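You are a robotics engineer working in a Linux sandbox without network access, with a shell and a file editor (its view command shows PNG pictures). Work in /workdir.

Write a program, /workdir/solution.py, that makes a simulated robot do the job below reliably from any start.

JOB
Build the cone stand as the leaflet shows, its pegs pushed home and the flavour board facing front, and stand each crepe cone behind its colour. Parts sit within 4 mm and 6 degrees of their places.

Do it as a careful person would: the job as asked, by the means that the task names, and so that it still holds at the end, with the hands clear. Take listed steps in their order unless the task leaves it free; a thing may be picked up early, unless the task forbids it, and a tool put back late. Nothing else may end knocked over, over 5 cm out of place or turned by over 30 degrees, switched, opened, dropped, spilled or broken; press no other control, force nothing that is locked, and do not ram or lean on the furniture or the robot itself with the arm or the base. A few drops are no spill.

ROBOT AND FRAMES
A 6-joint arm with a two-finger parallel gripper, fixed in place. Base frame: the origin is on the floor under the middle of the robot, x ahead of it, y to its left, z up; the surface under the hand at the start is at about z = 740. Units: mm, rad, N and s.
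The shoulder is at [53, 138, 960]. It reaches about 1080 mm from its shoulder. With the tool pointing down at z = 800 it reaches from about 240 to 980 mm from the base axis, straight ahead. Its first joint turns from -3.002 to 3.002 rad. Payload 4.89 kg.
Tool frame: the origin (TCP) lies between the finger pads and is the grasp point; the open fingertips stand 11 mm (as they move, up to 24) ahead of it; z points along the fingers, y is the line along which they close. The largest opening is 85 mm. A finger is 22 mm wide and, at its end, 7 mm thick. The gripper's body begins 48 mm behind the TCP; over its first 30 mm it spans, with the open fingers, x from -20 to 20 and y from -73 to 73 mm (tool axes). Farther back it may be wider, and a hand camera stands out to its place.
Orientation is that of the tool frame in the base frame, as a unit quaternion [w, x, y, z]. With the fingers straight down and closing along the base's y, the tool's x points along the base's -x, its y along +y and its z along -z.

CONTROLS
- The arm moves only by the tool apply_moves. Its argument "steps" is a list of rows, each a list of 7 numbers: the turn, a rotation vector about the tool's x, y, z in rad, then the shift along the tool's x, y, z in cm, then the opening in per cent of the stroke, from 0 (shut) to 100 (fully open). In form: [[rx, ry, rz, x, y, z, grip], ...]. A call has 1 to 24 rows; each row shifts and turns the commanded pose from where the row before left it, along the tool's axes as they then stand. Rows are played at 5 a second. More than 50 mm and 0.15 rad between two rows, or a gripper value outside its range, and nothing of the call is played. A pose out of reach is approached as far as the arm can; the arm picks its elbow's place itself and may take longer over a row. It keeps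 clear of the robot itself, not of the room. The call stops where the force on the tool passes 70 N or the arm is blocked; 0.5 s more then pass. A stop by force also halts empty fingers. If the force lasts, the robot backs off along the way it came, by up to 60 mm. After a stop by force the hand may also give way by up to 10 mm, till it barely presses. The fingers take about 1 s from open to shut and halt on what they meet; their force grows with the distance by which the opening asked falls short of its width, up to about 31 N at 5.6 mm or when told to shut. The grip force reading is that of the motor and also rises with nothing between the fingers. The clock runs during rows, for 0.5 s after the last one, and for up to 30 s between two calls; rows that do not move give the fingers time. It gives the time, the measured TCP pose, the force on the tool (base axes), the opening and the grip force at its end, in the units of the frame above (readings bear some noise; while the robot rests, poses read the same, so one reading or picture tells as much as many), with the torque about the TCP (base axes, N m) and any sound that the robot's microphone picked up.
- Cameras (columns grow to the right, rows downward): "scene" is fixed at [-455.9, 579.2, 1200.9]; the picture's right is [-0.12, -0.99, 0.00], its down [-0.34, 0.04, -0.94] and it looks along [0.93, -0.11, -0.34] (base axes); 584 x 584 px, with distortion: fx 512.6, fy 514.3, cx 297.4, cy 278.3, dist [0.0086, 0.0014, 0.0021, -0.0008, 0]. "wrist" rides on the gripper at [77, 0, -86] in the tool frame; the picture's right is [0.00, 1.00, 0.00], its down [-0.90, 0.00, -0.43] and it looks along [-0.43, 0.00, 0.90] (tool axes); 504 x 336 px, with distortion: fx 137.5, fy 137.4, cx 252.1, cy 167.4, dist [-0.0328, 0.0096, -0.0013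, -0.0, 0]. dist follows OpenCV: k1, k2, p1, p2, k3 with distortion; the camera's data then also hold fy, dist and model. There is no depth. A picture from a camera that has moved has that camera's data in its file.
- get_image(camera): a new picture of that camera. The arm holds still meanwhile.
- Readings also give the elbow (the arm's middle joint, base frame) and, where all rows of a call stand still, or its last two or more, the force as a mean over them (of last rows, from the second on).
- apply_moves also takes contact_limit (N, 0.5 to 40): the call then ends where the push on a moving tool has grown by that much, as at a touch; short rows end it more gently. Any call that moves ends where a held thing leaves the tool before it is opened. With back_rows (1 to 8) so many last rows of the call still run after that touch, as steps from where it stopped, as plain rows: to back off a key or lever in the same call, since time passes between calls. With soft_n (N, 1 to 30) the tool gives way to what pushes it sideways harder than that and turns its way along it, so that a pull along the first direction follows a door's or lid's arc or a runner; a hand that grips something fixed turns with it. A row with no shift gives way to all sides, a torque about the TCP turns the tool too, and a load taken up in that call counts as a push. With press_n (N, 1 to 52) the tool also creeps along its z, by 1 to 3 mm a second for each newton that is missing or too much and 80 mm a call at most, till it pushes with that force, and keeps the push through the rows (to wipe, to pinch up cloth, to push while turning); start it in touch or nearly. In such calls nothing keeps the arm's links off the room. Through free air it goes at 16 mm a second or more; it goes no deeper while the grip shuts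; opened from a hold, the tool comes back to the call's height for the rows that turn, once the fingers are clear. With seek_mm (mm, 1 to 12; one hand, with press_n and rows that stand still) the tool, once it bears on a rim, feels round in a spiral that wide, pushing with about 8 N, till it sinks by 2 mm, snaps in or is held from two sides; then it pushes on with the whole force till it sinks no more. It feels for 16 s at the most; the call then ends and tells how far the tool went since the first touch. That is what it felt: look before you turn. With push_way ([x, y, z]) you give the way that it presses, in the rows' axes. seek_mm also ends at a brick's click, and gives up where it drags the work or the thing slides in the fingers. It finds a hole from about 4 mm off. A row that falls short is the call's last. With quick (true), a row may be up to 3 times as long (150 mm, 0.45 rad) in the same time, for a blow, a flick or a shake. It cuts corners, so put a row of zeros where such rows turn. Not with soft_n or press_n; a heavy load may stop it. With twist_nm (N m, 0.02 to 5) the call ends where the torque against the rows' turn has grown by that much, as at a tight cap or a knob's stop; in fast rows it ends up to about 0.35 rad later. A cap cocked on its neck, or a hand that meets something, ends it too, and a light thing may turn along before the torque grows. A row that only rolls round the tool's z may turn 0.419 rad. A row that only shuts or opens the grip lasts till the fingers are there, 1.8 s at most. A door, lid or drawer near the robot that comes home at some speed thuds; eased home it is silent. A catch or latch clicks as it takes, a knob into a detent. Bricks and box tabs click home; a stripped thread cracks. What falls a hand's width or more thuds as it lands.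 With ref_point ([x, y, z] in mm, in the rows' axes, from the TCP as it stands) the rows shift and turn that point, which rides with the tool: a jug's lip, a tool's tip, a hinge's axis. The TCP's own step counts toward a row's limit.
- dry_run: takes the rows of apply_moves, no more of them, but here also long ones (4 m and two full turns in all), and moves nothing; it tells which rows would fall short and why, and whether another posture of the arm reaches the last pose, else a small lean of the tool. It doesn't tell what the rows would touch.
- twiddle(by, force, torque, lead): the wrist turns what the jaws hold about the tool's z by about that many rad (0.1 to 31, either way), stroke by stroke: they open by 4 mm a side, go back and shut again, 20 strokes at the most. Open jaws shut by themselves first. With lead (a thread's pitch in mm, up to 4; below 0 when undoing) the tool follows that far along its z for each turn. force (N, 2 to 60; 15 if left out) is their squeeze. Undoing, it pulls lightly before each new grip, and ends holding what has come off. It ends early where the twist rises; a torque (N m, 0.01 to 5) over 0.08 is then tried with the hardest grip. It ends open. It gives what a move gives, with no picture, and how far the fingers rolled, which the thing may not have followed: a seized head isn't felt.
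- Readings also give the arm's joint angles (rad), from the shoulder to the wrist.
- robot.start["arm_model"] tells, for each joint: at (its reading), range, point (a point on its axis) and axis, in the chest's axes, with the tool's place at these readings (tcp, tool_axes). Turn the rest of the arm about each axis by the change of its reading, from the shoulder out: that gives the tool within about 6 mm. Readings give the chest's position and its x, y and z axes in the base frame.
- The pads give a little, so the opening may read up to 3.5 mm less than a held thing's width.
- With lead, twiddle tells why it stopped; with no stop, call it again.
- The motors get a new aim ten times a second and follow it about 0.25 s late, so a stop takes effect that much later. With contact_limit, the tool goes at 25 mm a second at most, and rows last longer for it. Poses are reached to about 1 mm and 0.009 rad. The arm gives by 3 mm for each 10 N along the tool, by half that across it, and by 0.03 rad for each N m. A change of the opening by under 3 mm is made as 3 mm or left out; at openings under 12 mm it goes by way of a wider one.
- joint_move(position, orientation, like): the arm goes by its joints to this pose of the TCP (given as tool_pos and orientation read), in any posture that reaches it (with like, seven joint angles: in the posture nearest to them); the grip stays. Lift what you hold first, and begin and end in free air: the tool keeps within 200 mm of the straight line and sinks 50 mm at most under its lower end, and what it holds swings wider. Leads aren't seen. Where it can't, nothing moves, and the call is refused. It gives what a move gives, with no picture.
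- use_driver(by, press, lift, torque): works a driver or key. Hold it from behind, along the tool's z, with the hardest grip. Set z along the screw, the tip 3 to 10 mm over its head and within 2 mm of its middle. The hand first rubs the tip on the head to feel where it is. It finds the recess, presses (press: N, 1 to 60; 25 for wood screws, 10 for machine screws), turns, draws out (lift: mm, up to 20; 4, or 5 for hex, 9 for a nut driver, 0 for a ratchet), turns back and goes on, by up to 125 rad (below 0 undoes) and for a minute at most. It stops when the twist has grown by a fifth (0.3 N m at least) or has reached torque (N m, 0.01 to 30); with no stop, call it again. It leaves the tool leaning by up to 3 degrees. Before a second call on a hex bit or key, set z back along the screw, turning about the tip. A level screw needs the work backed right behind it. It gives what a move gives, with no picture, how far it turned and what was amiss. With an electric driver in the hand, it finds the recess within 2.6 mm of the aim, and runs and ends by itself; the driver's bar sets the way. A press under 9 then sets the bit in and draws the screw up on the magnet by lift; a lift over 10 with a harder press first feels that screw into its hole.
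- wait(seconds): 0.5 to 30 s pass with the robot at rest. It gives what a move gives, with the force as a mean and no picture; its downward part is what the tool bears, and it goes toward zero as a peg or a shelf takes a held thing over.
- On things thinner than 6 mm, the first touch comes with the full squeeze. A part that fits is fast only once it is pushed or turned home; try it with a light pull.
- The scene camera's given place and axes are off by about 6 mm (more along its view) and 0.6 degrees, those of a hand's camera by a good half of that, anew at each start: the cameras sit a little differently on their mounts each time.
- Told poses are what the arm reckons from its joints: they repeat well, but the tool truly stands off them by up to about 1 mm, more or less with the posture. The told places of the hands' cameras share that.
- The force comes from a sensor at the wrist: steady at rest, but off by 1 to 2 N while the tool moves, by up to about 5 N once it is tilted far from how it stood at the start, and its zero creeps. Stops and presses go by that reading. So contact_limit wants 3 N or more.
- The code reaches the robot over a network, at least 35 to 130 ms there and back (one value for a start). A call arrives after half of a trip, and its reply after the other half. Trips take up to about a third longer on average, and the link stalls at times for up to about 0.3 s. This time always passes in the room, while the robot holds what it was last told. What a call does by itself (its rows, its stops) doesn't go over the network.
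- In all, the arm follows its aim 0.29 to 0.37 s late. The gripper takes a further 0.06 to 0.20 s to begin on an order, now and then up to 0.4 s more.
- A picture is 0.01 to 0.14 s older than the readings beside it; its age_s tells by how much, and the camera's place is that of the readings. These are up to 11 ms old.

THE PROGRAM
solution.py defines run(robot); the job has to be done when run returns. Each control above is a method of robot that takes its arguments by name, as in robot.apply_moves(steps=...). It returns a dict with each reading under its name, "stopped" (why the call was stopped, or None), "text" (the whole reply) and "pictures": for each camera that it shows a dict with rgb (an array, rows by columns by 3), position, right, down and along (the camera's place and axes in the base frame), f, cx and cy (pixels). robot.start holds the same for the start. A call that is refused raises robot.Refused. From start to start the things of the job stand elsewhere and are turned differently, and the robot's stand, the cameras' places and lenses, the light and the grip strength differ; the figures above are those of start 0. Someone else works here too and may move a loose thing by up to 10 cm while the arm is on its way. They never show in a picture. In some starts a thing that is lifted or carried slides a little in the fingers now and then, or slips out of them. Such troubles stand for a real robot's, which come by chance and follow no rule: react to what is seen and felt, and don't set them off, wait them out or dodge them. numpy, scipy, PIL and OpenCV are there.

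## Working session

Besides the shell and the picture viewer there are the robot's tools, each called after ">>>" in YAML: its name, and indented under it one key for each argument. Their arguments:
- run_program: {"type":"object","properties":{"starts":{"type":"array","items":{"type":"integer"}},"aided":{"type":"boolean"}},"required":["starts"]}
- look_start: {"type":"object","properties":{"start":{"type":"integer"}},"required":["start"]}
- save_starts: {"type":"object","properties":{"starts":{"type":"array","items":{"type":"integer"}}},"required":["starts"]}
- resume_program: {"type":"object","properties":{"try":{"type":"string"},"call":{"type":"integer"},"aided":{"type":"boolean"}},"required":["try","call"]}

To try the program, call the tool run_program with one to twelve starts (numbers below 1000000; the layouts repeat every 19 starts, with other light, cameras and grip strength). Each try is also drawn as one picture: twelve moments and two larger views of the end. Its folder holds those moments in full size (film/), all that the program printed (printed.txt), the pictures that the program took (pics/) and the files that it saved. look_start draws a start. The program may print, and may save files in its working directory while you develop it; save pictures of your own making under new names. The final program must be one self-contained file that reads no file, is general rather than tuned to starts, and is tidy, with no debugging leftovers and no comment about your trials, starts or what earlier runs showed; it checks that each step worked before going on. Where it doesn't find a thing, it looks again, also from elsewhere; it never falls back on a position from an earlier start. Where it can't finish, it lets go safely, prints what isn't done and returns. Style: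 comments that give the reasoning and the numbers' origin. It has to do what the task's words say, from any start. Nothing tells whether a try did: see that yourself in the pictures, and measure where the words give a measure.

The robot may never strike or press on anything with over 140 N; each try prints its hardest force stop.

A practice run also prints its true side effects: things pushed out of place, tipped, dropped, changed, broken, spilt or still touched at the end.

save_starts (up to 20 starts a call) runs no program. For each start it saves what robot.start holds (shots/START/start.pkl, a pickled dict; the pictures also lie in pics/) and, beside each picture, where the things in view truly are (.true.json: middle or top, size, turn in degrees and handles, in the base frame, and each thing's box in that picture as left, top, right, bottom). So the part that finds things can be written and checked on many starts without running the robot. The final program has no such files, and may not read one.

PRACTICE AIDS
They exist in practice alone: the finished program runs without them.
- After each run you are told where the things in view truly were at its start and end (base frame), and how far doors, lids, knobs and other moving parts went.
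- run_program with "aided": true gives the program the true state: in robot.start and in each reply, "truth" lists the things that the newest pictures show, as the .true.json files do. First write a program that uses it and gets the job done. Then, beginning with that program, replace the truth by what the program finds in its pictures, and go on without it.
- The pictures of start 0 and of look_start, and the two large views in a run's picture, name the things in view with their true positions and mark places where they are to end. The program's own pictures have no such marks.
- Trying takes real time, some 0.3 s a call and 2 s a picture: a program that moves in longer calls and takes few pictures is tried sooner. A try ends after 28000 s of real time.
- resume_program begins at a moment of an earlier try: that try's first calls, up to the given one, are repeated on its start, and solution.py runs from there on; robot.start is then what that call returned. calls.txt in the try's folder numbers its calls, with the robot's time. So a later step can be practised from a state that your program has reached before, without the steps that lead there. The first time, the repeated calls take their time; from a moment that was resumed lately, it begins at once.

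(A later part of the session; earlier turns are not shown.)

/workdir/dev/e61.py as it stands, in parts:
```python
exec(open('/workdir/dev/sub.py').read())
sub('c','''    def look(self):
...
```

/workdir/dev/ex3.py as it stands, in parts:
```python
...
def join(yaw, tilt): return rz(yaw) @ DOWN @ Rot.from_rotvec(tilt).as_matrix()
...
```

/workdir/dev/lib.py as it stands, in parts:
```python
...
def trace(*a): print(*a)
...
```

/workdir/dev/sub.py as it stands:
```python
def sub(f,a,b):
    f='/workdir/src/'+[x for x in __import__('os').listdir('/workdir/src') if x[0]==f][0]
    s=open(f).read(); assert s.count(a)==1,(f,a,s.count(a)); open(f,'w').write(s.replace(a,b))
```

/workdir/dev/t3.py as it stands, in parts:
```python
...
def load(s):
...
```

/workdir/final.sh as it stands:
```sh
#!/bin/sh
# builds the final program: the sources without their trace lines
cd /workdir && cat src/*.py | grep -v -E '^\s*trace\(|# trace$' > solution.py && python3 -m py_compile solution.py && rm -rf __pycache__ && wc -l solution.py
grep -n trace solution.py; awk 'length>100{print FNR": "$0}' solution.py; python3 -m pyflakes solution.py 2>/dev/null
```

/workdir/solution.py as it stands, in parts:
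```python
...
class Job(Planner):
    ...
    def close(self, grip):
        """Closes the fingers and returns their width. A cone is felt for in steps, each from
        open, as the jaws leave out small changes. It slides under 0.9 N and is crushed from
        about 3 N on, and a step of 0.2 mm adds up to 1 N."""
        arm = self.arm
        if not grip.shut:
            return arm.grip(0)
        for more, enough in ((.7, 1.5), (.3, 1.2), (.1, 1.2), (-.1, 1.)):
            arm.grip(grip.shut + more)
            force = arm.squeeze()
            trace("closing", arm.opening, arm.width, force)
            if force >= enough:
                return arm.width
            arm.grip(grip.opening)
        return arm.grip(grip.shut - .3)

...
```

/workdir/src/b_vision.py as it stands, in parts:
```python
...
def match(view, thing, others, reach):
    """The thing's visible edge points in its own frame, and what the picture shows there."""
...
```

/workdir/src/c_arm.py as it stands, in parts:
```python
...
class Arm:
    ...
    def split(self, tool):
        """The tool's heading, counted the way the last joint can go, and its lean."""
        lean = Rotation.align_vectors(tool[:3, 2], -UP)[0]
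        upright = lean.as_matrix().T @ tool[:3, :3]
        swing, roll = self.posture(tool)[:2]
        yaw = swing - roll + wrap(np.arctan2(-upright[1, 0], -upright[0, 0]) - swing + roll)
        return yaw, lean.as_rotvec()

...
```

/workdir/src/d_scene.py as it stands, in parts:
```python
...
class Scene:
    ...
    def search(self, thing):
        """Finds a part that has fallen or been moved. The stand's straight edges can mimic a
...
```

```bash
cd /workdir && for f in runs/066*/trace.txt; do echo $f; python3 - "$f" <<'E'
import re,sys
t=open(sys.argv[1]).read()
for seg in t.split('== point')[1:]:
    if not re.match(r' \d+ cone',seg) or 'gripped' not in seg: continue
    cl=re.findall(r'closing (\S+) (\S+) (\S+)',seg)
    h=re.findall(r'held (\S+) \[[^]]*\] \[[^]]*\] \[([^]]*)\]',seg)
    print('  ',[c[2] for c in cl],cl[-1][0],[round(float(x[1].split()[2])) for x in h],min(float(x[0]) for x in h))
E
done
```

```text
runs/066_start1014/trace.txt
   ['0.54', '0.22', '0.96', '0.90'] 48.60 [-1, -2, -2, -2] 0.97
   ['0.26', '0.66', '0.36', '1.56'] 48.60 [-1, -1, -1, -1] 0.95
   ['0.34', '0.50', '0.36', '0.88'] 48.60 [6, 9, 9, 8] 0.82
   ['0.16', '0.22', '1.06', '0.56'] 48.60 [-2, -2, -2, -2] 0.95
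   ['0.30', '0.90', '0.32', '1.38'] 48.60 [-2, -2, -2, -2] 0.96
   ['0.060', '0.42', '0.18', '1.48'] 48.60 [0, 0, 0, -1] 0.85
runs/066_start304/trace.txt
   ['0.40', '0.40', '1.38'] 48.80 [-1, 0, -1, -1] 0.94
   ['0.24', '0.92', '0.32', '2.10'] 48.60 [0, 0, 0, 0] 0.97
   ['0.46', '0.62', '0.24', '0.24'] 48.60 [0, 0, 0, 0] 0.91
   ['0.080', '1.06', '0.70', '0.34'] 48.60 [0, 0, 0, 0] 0.89
   ['0.060', '0.78', '0.50', '0.42'] 48.60 [-1, -1, -1, -1] 0.94
   ['0.12', '0.48', '0.34', '0.34'] 48.60 [0, 0, 0, 0] 0.94
runs/066_start307/trace.txt
   ['0.52', '0.40', '1.72'] 48.80 [-1, -1, -1, -1] 0.94
   ['0.38', '1.02', '0.54', '2.06'] 48.60 [0, 0, 0, 0] 0.97
   ['0.30', '0.32', '0.38', '0.22'] 48.60 [-1, -2, -1, -1] 0.88
   ['0.060', '1.36'] 49.00 [-1, -2, -3, -2] 1.01
   ['0.060', '0.94', '0.46', '2.22'] 48.60 [-1, -1, -1, -1] 0.97
   ['0.38', '0.54', '0.28', '2.02'] 48.60 [-1, -1, -1, -1] 0.93
runs/066_start308/trace.txt
   ['0.44', '0.32', '1.06', '0.72'] 48.60 [-1, -1, -1, -1] 1.0
   ['0.12', '0.72', '0.42', '1.56'] 48.60 [-2, -2, -2, -1] 0.99
   ['0.18', '1.04', '0.52', '1.88'] 48.60 [-1, -1, -1, -1] 0.99
   ['0.36', '0.24', '0.32', '1.38'] 48.60 [-1, 0, -1, -1] 0.99
   ['0.060', '0.42', '0.48', '1.38'] 48.60 [-1, -1, -1, -1] 1.01
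   ['0.020', '0.80', '0.60', '1.96'] 48.60 [-1, -1, -1, -2] 0.92
runs/066_start312/trace.txt
   ['0.22', '0.16', '0.32', '1.28'] 48.60 [0, -1, -1, -1] 0.94
   ['0.40', '0.46', '0.20', '0.32'] 48.60 [0, -1, -1, -1] 0.99
   ['0.40', '0.76', '0.54', '1.96'] 48.60 [-1, -1, -1, -1] 0.88
   ['0.24', '0.98', '0.38', '0.30'] 48.60 [-1, -1, -2, -1] 0.94
   ['0.28', '0.86', '0.18', '1.74'] 48.60 [0, 0, 0, 0] 0.98
   ['0.18', '0.94', '0.50', '0.44'] 48.60 [-1, -1, -2, -1] 0.83
runs/066_start315/trace.txt
   ['0.56', '0.32', '1.46'] 48.80 [0, -1, -1, -1] 0.99
   ['0.46', '0.88', '0.34', '1.98'] 48.60 [-1, -1, -1, -1] 0.94
   ['0.66', '1.00', '0.92', '1.72'] 48.60 [-1, -1, -1, -1] 0.98
   ['0.24', '0.92', '0.78', '0.54'] 48.60 [0, 0, 0, 0] 0.99
   ['0.42', '1.12', '0.46', '0.16'] 48.60 [-2, -2, -2, -2] 0.99
   ['0.14', '1.18', '0.82', '2.38'] 48.60 [0, 0, 0, -1] 0.88
```

```bash
cd /workdir && cat > dev/gf2.py <<'E'
import glob,re,sys,pickle
import numpy as np
for f in sorted(glob.glob(f'runs/{sys.argv[1]}*/trace.txt')):
    t=open(f).read(); L=pickle.load(open(f[:-9]+'log.pkl','rb'))['views']
    for seg in t.split('== point')[1:]:
        if not re.match(r' \d+ cone',seg) or 'gripped' not in seg: continue
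        cl=[tuple(map(float,c)) for c in re.findall(r'closing (\S+) (\S+) (\S+)',seg)]
        h=re.findall(r'#(\d+) held (\S+) \[[^]]*\] \[[^]]*\] \[([^]]*)\]',seg)
        sl=[round(float(x[2].split()[2])) for x in h]; R=[L[int(x[0])][1] for x in h]
        print(f[14:-10],' '.join('%.1f/%.1f'%c[1:] for c in cl),'| g',re.search(r'gripped (\S+ \S+)',seg).group(1),'| carry %.1f %.1f'%(np.mean([r['width'] for r in R]),np.mean([r['gripper_force'] for r in R])),max(sl))
E
python3 dev/gf2.py 066
```

```text
1014 49.5/0.5 49.5/0.2 49.2/1.0 49.5/0.9 | g 49.20 1.20 | carry 49.2 1.5 -1
1014 50.1/0.3 49.5/0.7 49.5/0.4 49.5/1.6 | g 49.50 1.40 | carry 49.2 1.5 -1
1014 50.1/0.3 49.2/0.5 49.5/0.4 49.2/0.9 | g 49.20 0.30 | carry 49.3 0.5 9
1014 49.5/0.2 49.5/0.2 49.2/1.1 49.2/0.6 | g 49.20 1.60 | carry 49.2 1.6 -2
1014 50.1/0.3 49.2/0.9 49.2/0.3 49.2/1.4 | g 49.20 1.50 | carry 49.2 1.5 -2
1014 50.1/0.1 49.2/0.4 49.2/0.2 49.2/1.5 | g 49.20 1.80 | carry 49.2 1.3 0
304 49.3/0.4 49.6/0.4 49.3/1.4 | g 49.30 1.40 | carry 49.3 1.6 0
304 49.9/0.2 49.3/0.9 49.6/0.3 49.3/2.1 | g 49.30 1.80 | carry 49.3 1.6 0
304 49.9/0.5 49.3/0.6 49.3/0.2 49.3/0.2 | g 49.30 1.40 | carry 49.3 1.8 0
304 49.6/0.1 49.3/1.1 49.3/0.7 49.6/0.3 | g 49.30 1.30 | carry 49.3 1.8 0
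304 49.9/0.1 49.3/0.8 49.3/0.5 49.3/0.4 | g 48.70 1.70 | carry 48.7 1.5 -1
304 49.9/0.1 49.3/0.5 49.3/0.3 49.3/0.3 | g 48.70 1.90 | carry 48.7 1.6 0
307 49.6/0.5 49.6/0.4 49.2/1.7 | g 49.20 1.50 | carry 49.2 1.6 -1
307 50.0/0.4 49.6/1.0 49.6/0.5 49.2/2.1 | g 49.20 2.10 | carry 49.2 1.8 0
307 50.0/0.3 49.2/0.3 49.2/0.4 49.2/0.2 | g 48.80 1.60 | carry 48.8 1.6 -1
307 49.6/0.1 49.2/1.4 | g 49.20 1.30 | carry 49.2 0.9 -1
307 50.0/0.1 49.6/0.9 49.6/0.5 49.2/2.2 | g 49.20 2.10 | carry 49.2 2.1 -1
307 50.0/0.4 49.2/0.5 49.2/0.3 49.2/2.0 | g 49.20 2.50 | carry 49.2 1.8 -1
308 49.6/0.4 49.6/0.3 49.2/1.1 49.6/0.7 | g 49.20 1.50 | carry 49.2 1.6 -1
308 50.0/0.1 49.2/0.7 49.2/0.4 49.2/1.6 | g 49.20 1.50 | carry 49.2 1.2 -1
308 50.0/0.2 49.6/1.0 49.6/0.5 49.6/1.9 | g 49.60 1.60 | carry 49.2 1.4 -1
308 49.2/0.4 49.2/0.2 49.6/0.3 49.2/1.4 | g 49.20 1.60 | carry 49.2 1.0 0
308 50.0/0.1 49.2/0.4 49.2/0.5 49.2/1.4 | g 49.20 1.40 | carry 49.2 1.2 -1
308 50.0/0.0 49.6/0.8 49.6/0.6 49.2/2.0 | g 49.20 2.00 | carry 49.2 1.8 -1
312 49.2/0.2 49.2/0.2 49.7/0.3 49.2/1.3 | g 49.20 1.60 | carry 49.2 1.4 0
312 49.9/0.4 49.2/0.5 49.2/0.2 49.2/0.3 | g 49.20 1.40 | carry 48.8 2.0 0
312 49.9/0.4 49.2/0.8 49.2/0.5 49.2/2.0 | g 49.20 1.80 | carry 49.2 1.9 -1
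312 49.9/0.2 49.2/1.0 49.2/0.4 49.2/0.3 | g 49.20 1.60 | carry 49.2 1.6 -1
312 49.9/0.3 49.2/0.9 49.2/0.2 49.2/1.7 | g 49.20 1.80 | carry 49.2 1.8 0
312 49.9/0.2 49.2/0.9 49.2/0.5 49.2/0.4 | g 49.20 1.60 | carry 49.2 1.7 -1
315 49.6/0.6 49.6/0.3 48.8/1.5 | g 48.80 1.50 | carry 49.2 1.4 0
315 50.0/0.5 49.2/0.9 49.2/0.3 49.2/2.0 | g 49.20 2.20 | carry 49.2 1.8 -1
315 50.0/0.7 49.2/1.0 49.2/0.9 49.2/1.7 | g 49.20 1.70 | carry 49.2 1.9 -1
315 50.0/0.2 49.2/0.9 49.2/0.8 49.2/0.5 | g 49.20 2.30 | carry 49.2 1.8 0
315 49.6/0.4 49.2/1.1 49.2/0.5 49.2/0.2 | g 48.80 1.60 | carry 48.8 2.0 -2
315 49.6/0.1 49.2/1.2 49.6/0.8 49.2/2.4 | g 49.20 2.60 | carry 49.2 2.1 0
```

```bash
cd /workdir && ls -d runs/028* runs/029* | head; f=$(ls runs/029*/printed.txt | head -1); wc $f; head -c 1500 $f; echo; g=$(ls runs/029*/trace.txt | head -1); tail -n 25 $g | cut -c1-200; grep -ln "029\|48.6" dev/ex*.py; ls dev/ex*.py
```

```text
runs/028_start8
runs/029_start0
runs/029_start6
  2  22 121 runs/029_start0/printed.txt
Not in place: cheek, cheek, shelf, shelf, peg, peg, peg, peg, board, cone, cone, cone, cone, cone, cone.
built 0 cpu 33 

#11 spot cone 1.00 [0.051 -0.054 0.000]
#12 spot cone 0.98 [0.5 -0.1 0.0]
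#13 #14 #15 exp cone 0 46 49.00 n 36 F 0.000 0.075 0.50 49.6/0.5 slid 12 49.6/0.6; 49.1/0.0 slid 20 49.6/0.5; 49.1/0.1 slid 16 49.6/0.2;
plan cone -0.000 0.000 [-0.0 0.0 -1.0] 0
#16 spot cone 0.99 [1.7 -0.3 0.0]
#17 spot cone 0.94 [-0.059 0.233 0.000]
#18 #19 #20 exp cone 1 46 48.60 n 36 F 0.100 1.38 2.10 49.1/2.0 slid -0 49.1/1.3; 49.6/1.2 slid 1 49.6/1.0; 49.1/2.0 slid 1 49.1/1.0;
plan cone -0.000 0.000 [-0.0 0.0 -1.0] 0
#21 spot cone 0.97 [3.4 0.4 0.0]
#22 spot cone 0.98 [0.031 -0.244 0.000]
#23 #24 #25 exp cone 2 46 48.20 n 36 F 0.70 1.50 2.00 48.8/1.3 slid 1 49.1/1.0; 49.1/1.3 slid -0 49.1/1.2; 49.1/1.5 slid 1 49.1/1.3;
plan cone -0.000 0.000 [-0.0 0.0 -1.0] 0
#26 spot cone 0.97 [2.1 -0.1 0.0]
#27 spot cone 0.98 [0.7 0.5 0.0]
#28 stopped stopped in row 1: the held thing left the tool; the commanded pose is now the measured one
exp cone 3 46 47.80 n 3 F 2.80 3.03 3.50 48.8/2.8 slid -0 48.8/2.6; FIRE 49.6/1.3
plan cone -0.000 0.000 [-0.0 0.0 -1.0] 0
#29 spot cone 0.97 [4.1 0.1 0.0]
#30 spot cone 0.97 [0.213 -0.017 0.000]
#31 #32 #33 exp cone 4 42 48.60 n 36 F 0.100 1.07 2.00 49.1/0.6 slid 1 49.1/0.7; 49.6/1.6 slid 1 49.1/0.3; 49.6/1.4 slid -0 49.1/0.5;
plan cone 1.73 1.50 [0.1 0.0 -1.0] 0
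#34 spot cone 1.00 [5.3 -0.3 0.0]
#35 spot cone 0.98 [0.066 -0.054 0.000]
#36 #37 #38 exp cone 5 42 48.20 n 36 F 0.70 1.45 2.20 49.1/0.7 slid 2 49.1/0.7; 49.1/1.5 slid 1 49.1/0.3; 49.1/1.0 slid 1 49.1/0.7;
== point 0 end call 494 t 676.40
dev/ex9.py
dev/ex1.py
dev/ex10.py
dev/ex11.py
dev/ex12.py
dev/ex13.py
dev/ex14.py
dev/ex15.py
dev/ex2.py
dev/ex3.py
dev/ex4.py
dev/ex5.py
dev/ex6.py
dev/ex7.py
dev/ex8.py
dev/ex9.py
```

```bash
cd /workdir && cat dev/ex9.py | head -40; grep -h "exp cone" runs/028*/trace.txt runs/029*/trace.txt | sed 's/.*exp/exp/' | cut -c1-170
```

```text
def build(self):
    import os
    self.survey(); arm = self.arm; R = arm.robot
    def raw(o, dz=0):
        r = arm.reading = R.apply_moves(steps=[[0, 0, 0, 0, 0, dz / 10, o / .85]]); arm.opening = o
        return bool(r['stopped'] or r['gripper_force'] > 10 or r['width'] < o - 1.2)
    cones = sorted([t for t in self.loose if t.name == 'cone'], key=lambda t: norm(t.place[:2]))
    P = [(46, 49.0), (46, 48.6), (46, 48.2), (46, 47.8), (42, 48.6), (42, 48.2)]
    for k, thing in enumerate(cones):
        depth, ask = P[k]
        grip, back = self.approach(thing, STEPS[9][1])
        tools = [thing.at @ level(0, a) @ Grip(0, 50, (0, 0, CONE.RIM - depth), 0).tool for a in np.arange(48) * np.pi / 24]
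        pts = self.obstacles(thing); pts = pts[pts[:, 2] > self.table + 75]
        tools = [t for t in tools if arm.can_reach(shifted(t, 70 * UP))]
        if not tools: trace('exp skip'); continue
        tool = max(tools, key=lambda t: min(self.gaps(t, 46, 58, pts)[:8].min(), 8) - .1 * abs(wrap(yaw_of(t) - yaw_of(arm.aim))))
        arm.opening = 58; arm.move(shifted(tool, (depth + 15) * UP), step=10); arm.go(tool, step=5, contact_limit=3)
        out, F = [], []
        for i in range(36):
            if raw(ask): out.append('FIRE %.1f/%.1f' % (arm.width, arm.reading['gripper_force'])); break
            F.append(arm.reading['gripper_force'])
            if i % 12 == 0:
                s = '%.1f/%.1f' % (arm.width, F[-1])
                try:
                    arm.move(shifted(tool, 55 * UP), step=10, rest=4); arm.look()
                    c = min(LOG['views'][-1][2], key=lambda t: norm((thing.middle - t['centre'])[:2]))
                    s += ' slid %.0f %.1f/%.1f' % (55 + thing.middle[2] - c['centre'][2], arm.width, arm.reading['gripper_force'])
                except Trouble: s += ' lost'
                out.append(s + ';')
                try: arm.move(tool, step=8)
                except Trouble: arm.go(tool, step=8)
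            raw(58)
        trace('exp cone', k, depth, ask, 'n', len(F), 'F', np.min(F or [0]), np.mean(F or [0]), np.max(F or [0]), *out)
        raw(58); arm.aim = arm.at; arm.move(shifted(tool, 70 * UP), step=15)
Job.build = build
exp cone 0 36 True 9.0 50.0:50.3/0.2/+0.1 49.5:49.5/0.7/+0.5 49.0:49.5/0.3/+0.1 48.5:49.1/1.1/-0.4 48.0:48.8/2.4/-0.4
exp cone 0 40 True 8.9 50.0:49.9/0.5/-0.2 49.5:49.9/0.4/-0.2 49.0:49.1/1.0/-0.4 48.5:49.1/0.5/-0.8 48.0:49.1/1.4/-0.1 47.5:48.8/2.8/-0.4
exp cone 0 44 True 8.9 50.0:50.7/0.1/-0.2 49.5:49.5/0.2/-0.1 49.0:49.1/1.5/-0.2 48.5:49.1/0.6/-0.4 48.0:48.8/2.2/-0.2
exp cone 0 48 True 8.9 50.0:49.9/0.0/+0.0 49.5:49.9/0.2/-0.1 49.0:49.1/0.1/+0.6 48.5:49.1/0.3/-0.3 48.0:48.8/1.2/-0.3 47.5:48.8/2.9/-0.2
exp cone 0 52 True 8.9 50.0:56.6/1.3/-0.1!
exp cone 1 42 True 8.0 50.0:49.9/0.2/+0.2 49.5:49.9/0.0/+0.0 49.0:49.1/0.4/+0.2 48.5:49.1/0.0/-0.2 48.0:49.1/3.0/-0.9!
exp cone 2 46 True 8.8 50.0:49.5/0.4/-0.5 49.5:49.9/0.4/-0.6 49.0:49.1/0.4/-0.1 48.5:49.1/0.8/-0.2 48.0:48.8/1.9/-0.4
exp cone 3 50 True 8.2 50.0:49.5/0.3/-0.1 49.5:49.9/0.4/-0.8 49.0:49.1/0.5/+0.4 48.5:49.1/0.4/+0.2 48.0:48.8/1.6/-0.1
exp cone 4 54 True 8.2 50.0:50.7/2.3/+2.9
exp cone 5 38 True 10.0 50.0:50.3/0.1/+0.2 49.5:49.5/0.2/-0.3 49.0:49.5/0.0/-0.3 48.5:49.1/1.1/+0.0 48.0:49.1/1.7/+0.2
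exp cone 0 46 49.00 n 36 F 0.000 0.075 0.50 49.6/0.5 slid 12 49.6/0.6; 49.1/0.0 slid 20 49.6/0.5; 49.1/0.1 slid 16 49.6/0.2;
exp cone 1 46 48.60 n 36 F 0.100 1.38 2.10 49.1/2.0 slid -0 49.1/1.3; 49.6/1.2 slid 1 49.6/1.0; 49.1/2.0 slid 1 49.1/1.0;
exp cone 2 46 48.20 n 36 F 0.70 1.50 2.00 48.8/1.3 slid 1 49.1/1.0; 49.1/1.3 slid -0 49.1/1.2; 49.1/1.5 slid 1 49.1/1.3;
exp cone 3 46 47.80 n 3 F 2.80 3.03 3.50 48.8/2.8 slid -0 48.8/2.6; FIRE 49.6/1.3
exp cone 4 42 48.60 n 36 F 0.100 1.07 2.00 49.1/0.6 slid 1 49.1/0.7; 49.6/1.6 slid 1 49.1/0.3; 49.6/1.4 slid -0 49.1/0.5;
exp cone 5 42 48.20 n 36 F 0.70 1.45 2.20 49.1/0.7 slid 2 49.1/0.7; 49.1/1.5 slid 1 49.1/0.3; 49.1/1.0 slid 1 49.1/0.7;
exp cone 0 46 49.00 n 36 F 0.000 0.078 0.20 49.3/0.1 slid 15 49.5/0.4; 49.5/0.1 slid 27 49.5/0.9; 49.5/0.0 slid 27 49.5/0.2;
exp cone 1 46 48.60 n 36 F 0.40 1.09 2.40 49.3/1.0 slid 2 49.3/1.1; 49.5/0.8 slid 15 49.5/0.9; 49.5/0.5 slid 16 49.5/0.8;
exp cone 2 46 48.20 n 36 F 0.80 1.77 3.30 48.8/1.3 slid 1 48.8/1.5; 48.8/2.1 slid 2 48.8/2.2; 48.8/1.6 slid 2 48.8/1.7;
exp cone 3 46 47.80 n 2 F 1.80 2.65 3.50 48.8/1.8 slid 1 48.8/2.3; FIRE 47.5/0.1
exp cone 4 42 48.60 n 36 F 0.60 1.51 2.20 49.3/1.4 slid 1 49.3/1.9; 49.5/1.5 slid 1 49.3/0.4; 49.3/1.8 slid 2 49.3/1.5;
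exp cone 5 42 48.20 n 2 F 1.90 2.20 2.50 49.3/1.9 slid 2 49.3/1.9; FIRE 46.4/27.0
```

```bash
cd /workdir && cat > dev/e62.py <<'E'
exec(open('/workdir/dev/sub.py').read())
sub('f','''        open, as the jaws leave out small changes. It slides under 0.9 N and is crushed from
        about 3 N on, and a step of 0.2 mm adds up to 1 N."""''',
'''        open, as the jaws leave out small changes. It slides under 0.9 N, and from about 3 N on
        the jaws would crush it. Like closings differ by up to 1 N, so the tight ones are tried
        twice before a tighter one is."""''')
sub('f','''        for more, enough in ((.7, 1.5), (.3, 1.2), (.1, 1.2), (-.1, 1.)):
''','''        for more in (.7, .3, .1, -.1, -.1, -.2, -.3):
''')
sub('f','''            if force >= enough:
''','''            if force >= 1.2:
''')
E
python3 dev/e62.py && ./final.sh && mkdir -p old/067 && cp src/*.py old/067/ && cp solution.py old/final_067.py && python3 -m pyflakes solution.py 2>&1 | head; awk 'length>100' solution.py | wc -l; grep -n "trace\|open(" solution.py | head; sed -n '/def close/,/def shove/p' solution.py
```

```text
2429 solution.py
0
    def close(self, grip):
        """Closes the fingers and returns their width. A cone is felt for in steps, each from
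        open, as the jaws leave out small changes. It slides under 0.9 N, and from about 3 N on
        the jaws would crush it. Like closings differ by up to 1 N, so the tight ones are tried
        twice before a tighter one is."""
        arm = self.arm
        if not grip.shut:
            return arm.grip(0)
        for more in (.7, .3, .1, -.1, -.1, -.2, -.3):
            arm.grip(grip.shut + more)
            force = arm.squeeze()
            if force >= 1.2:
                return arm.width
            arm.grip(grip.opening)
        return arm.grip(grip.shut - .3)

    def shove(self, shelf):
```

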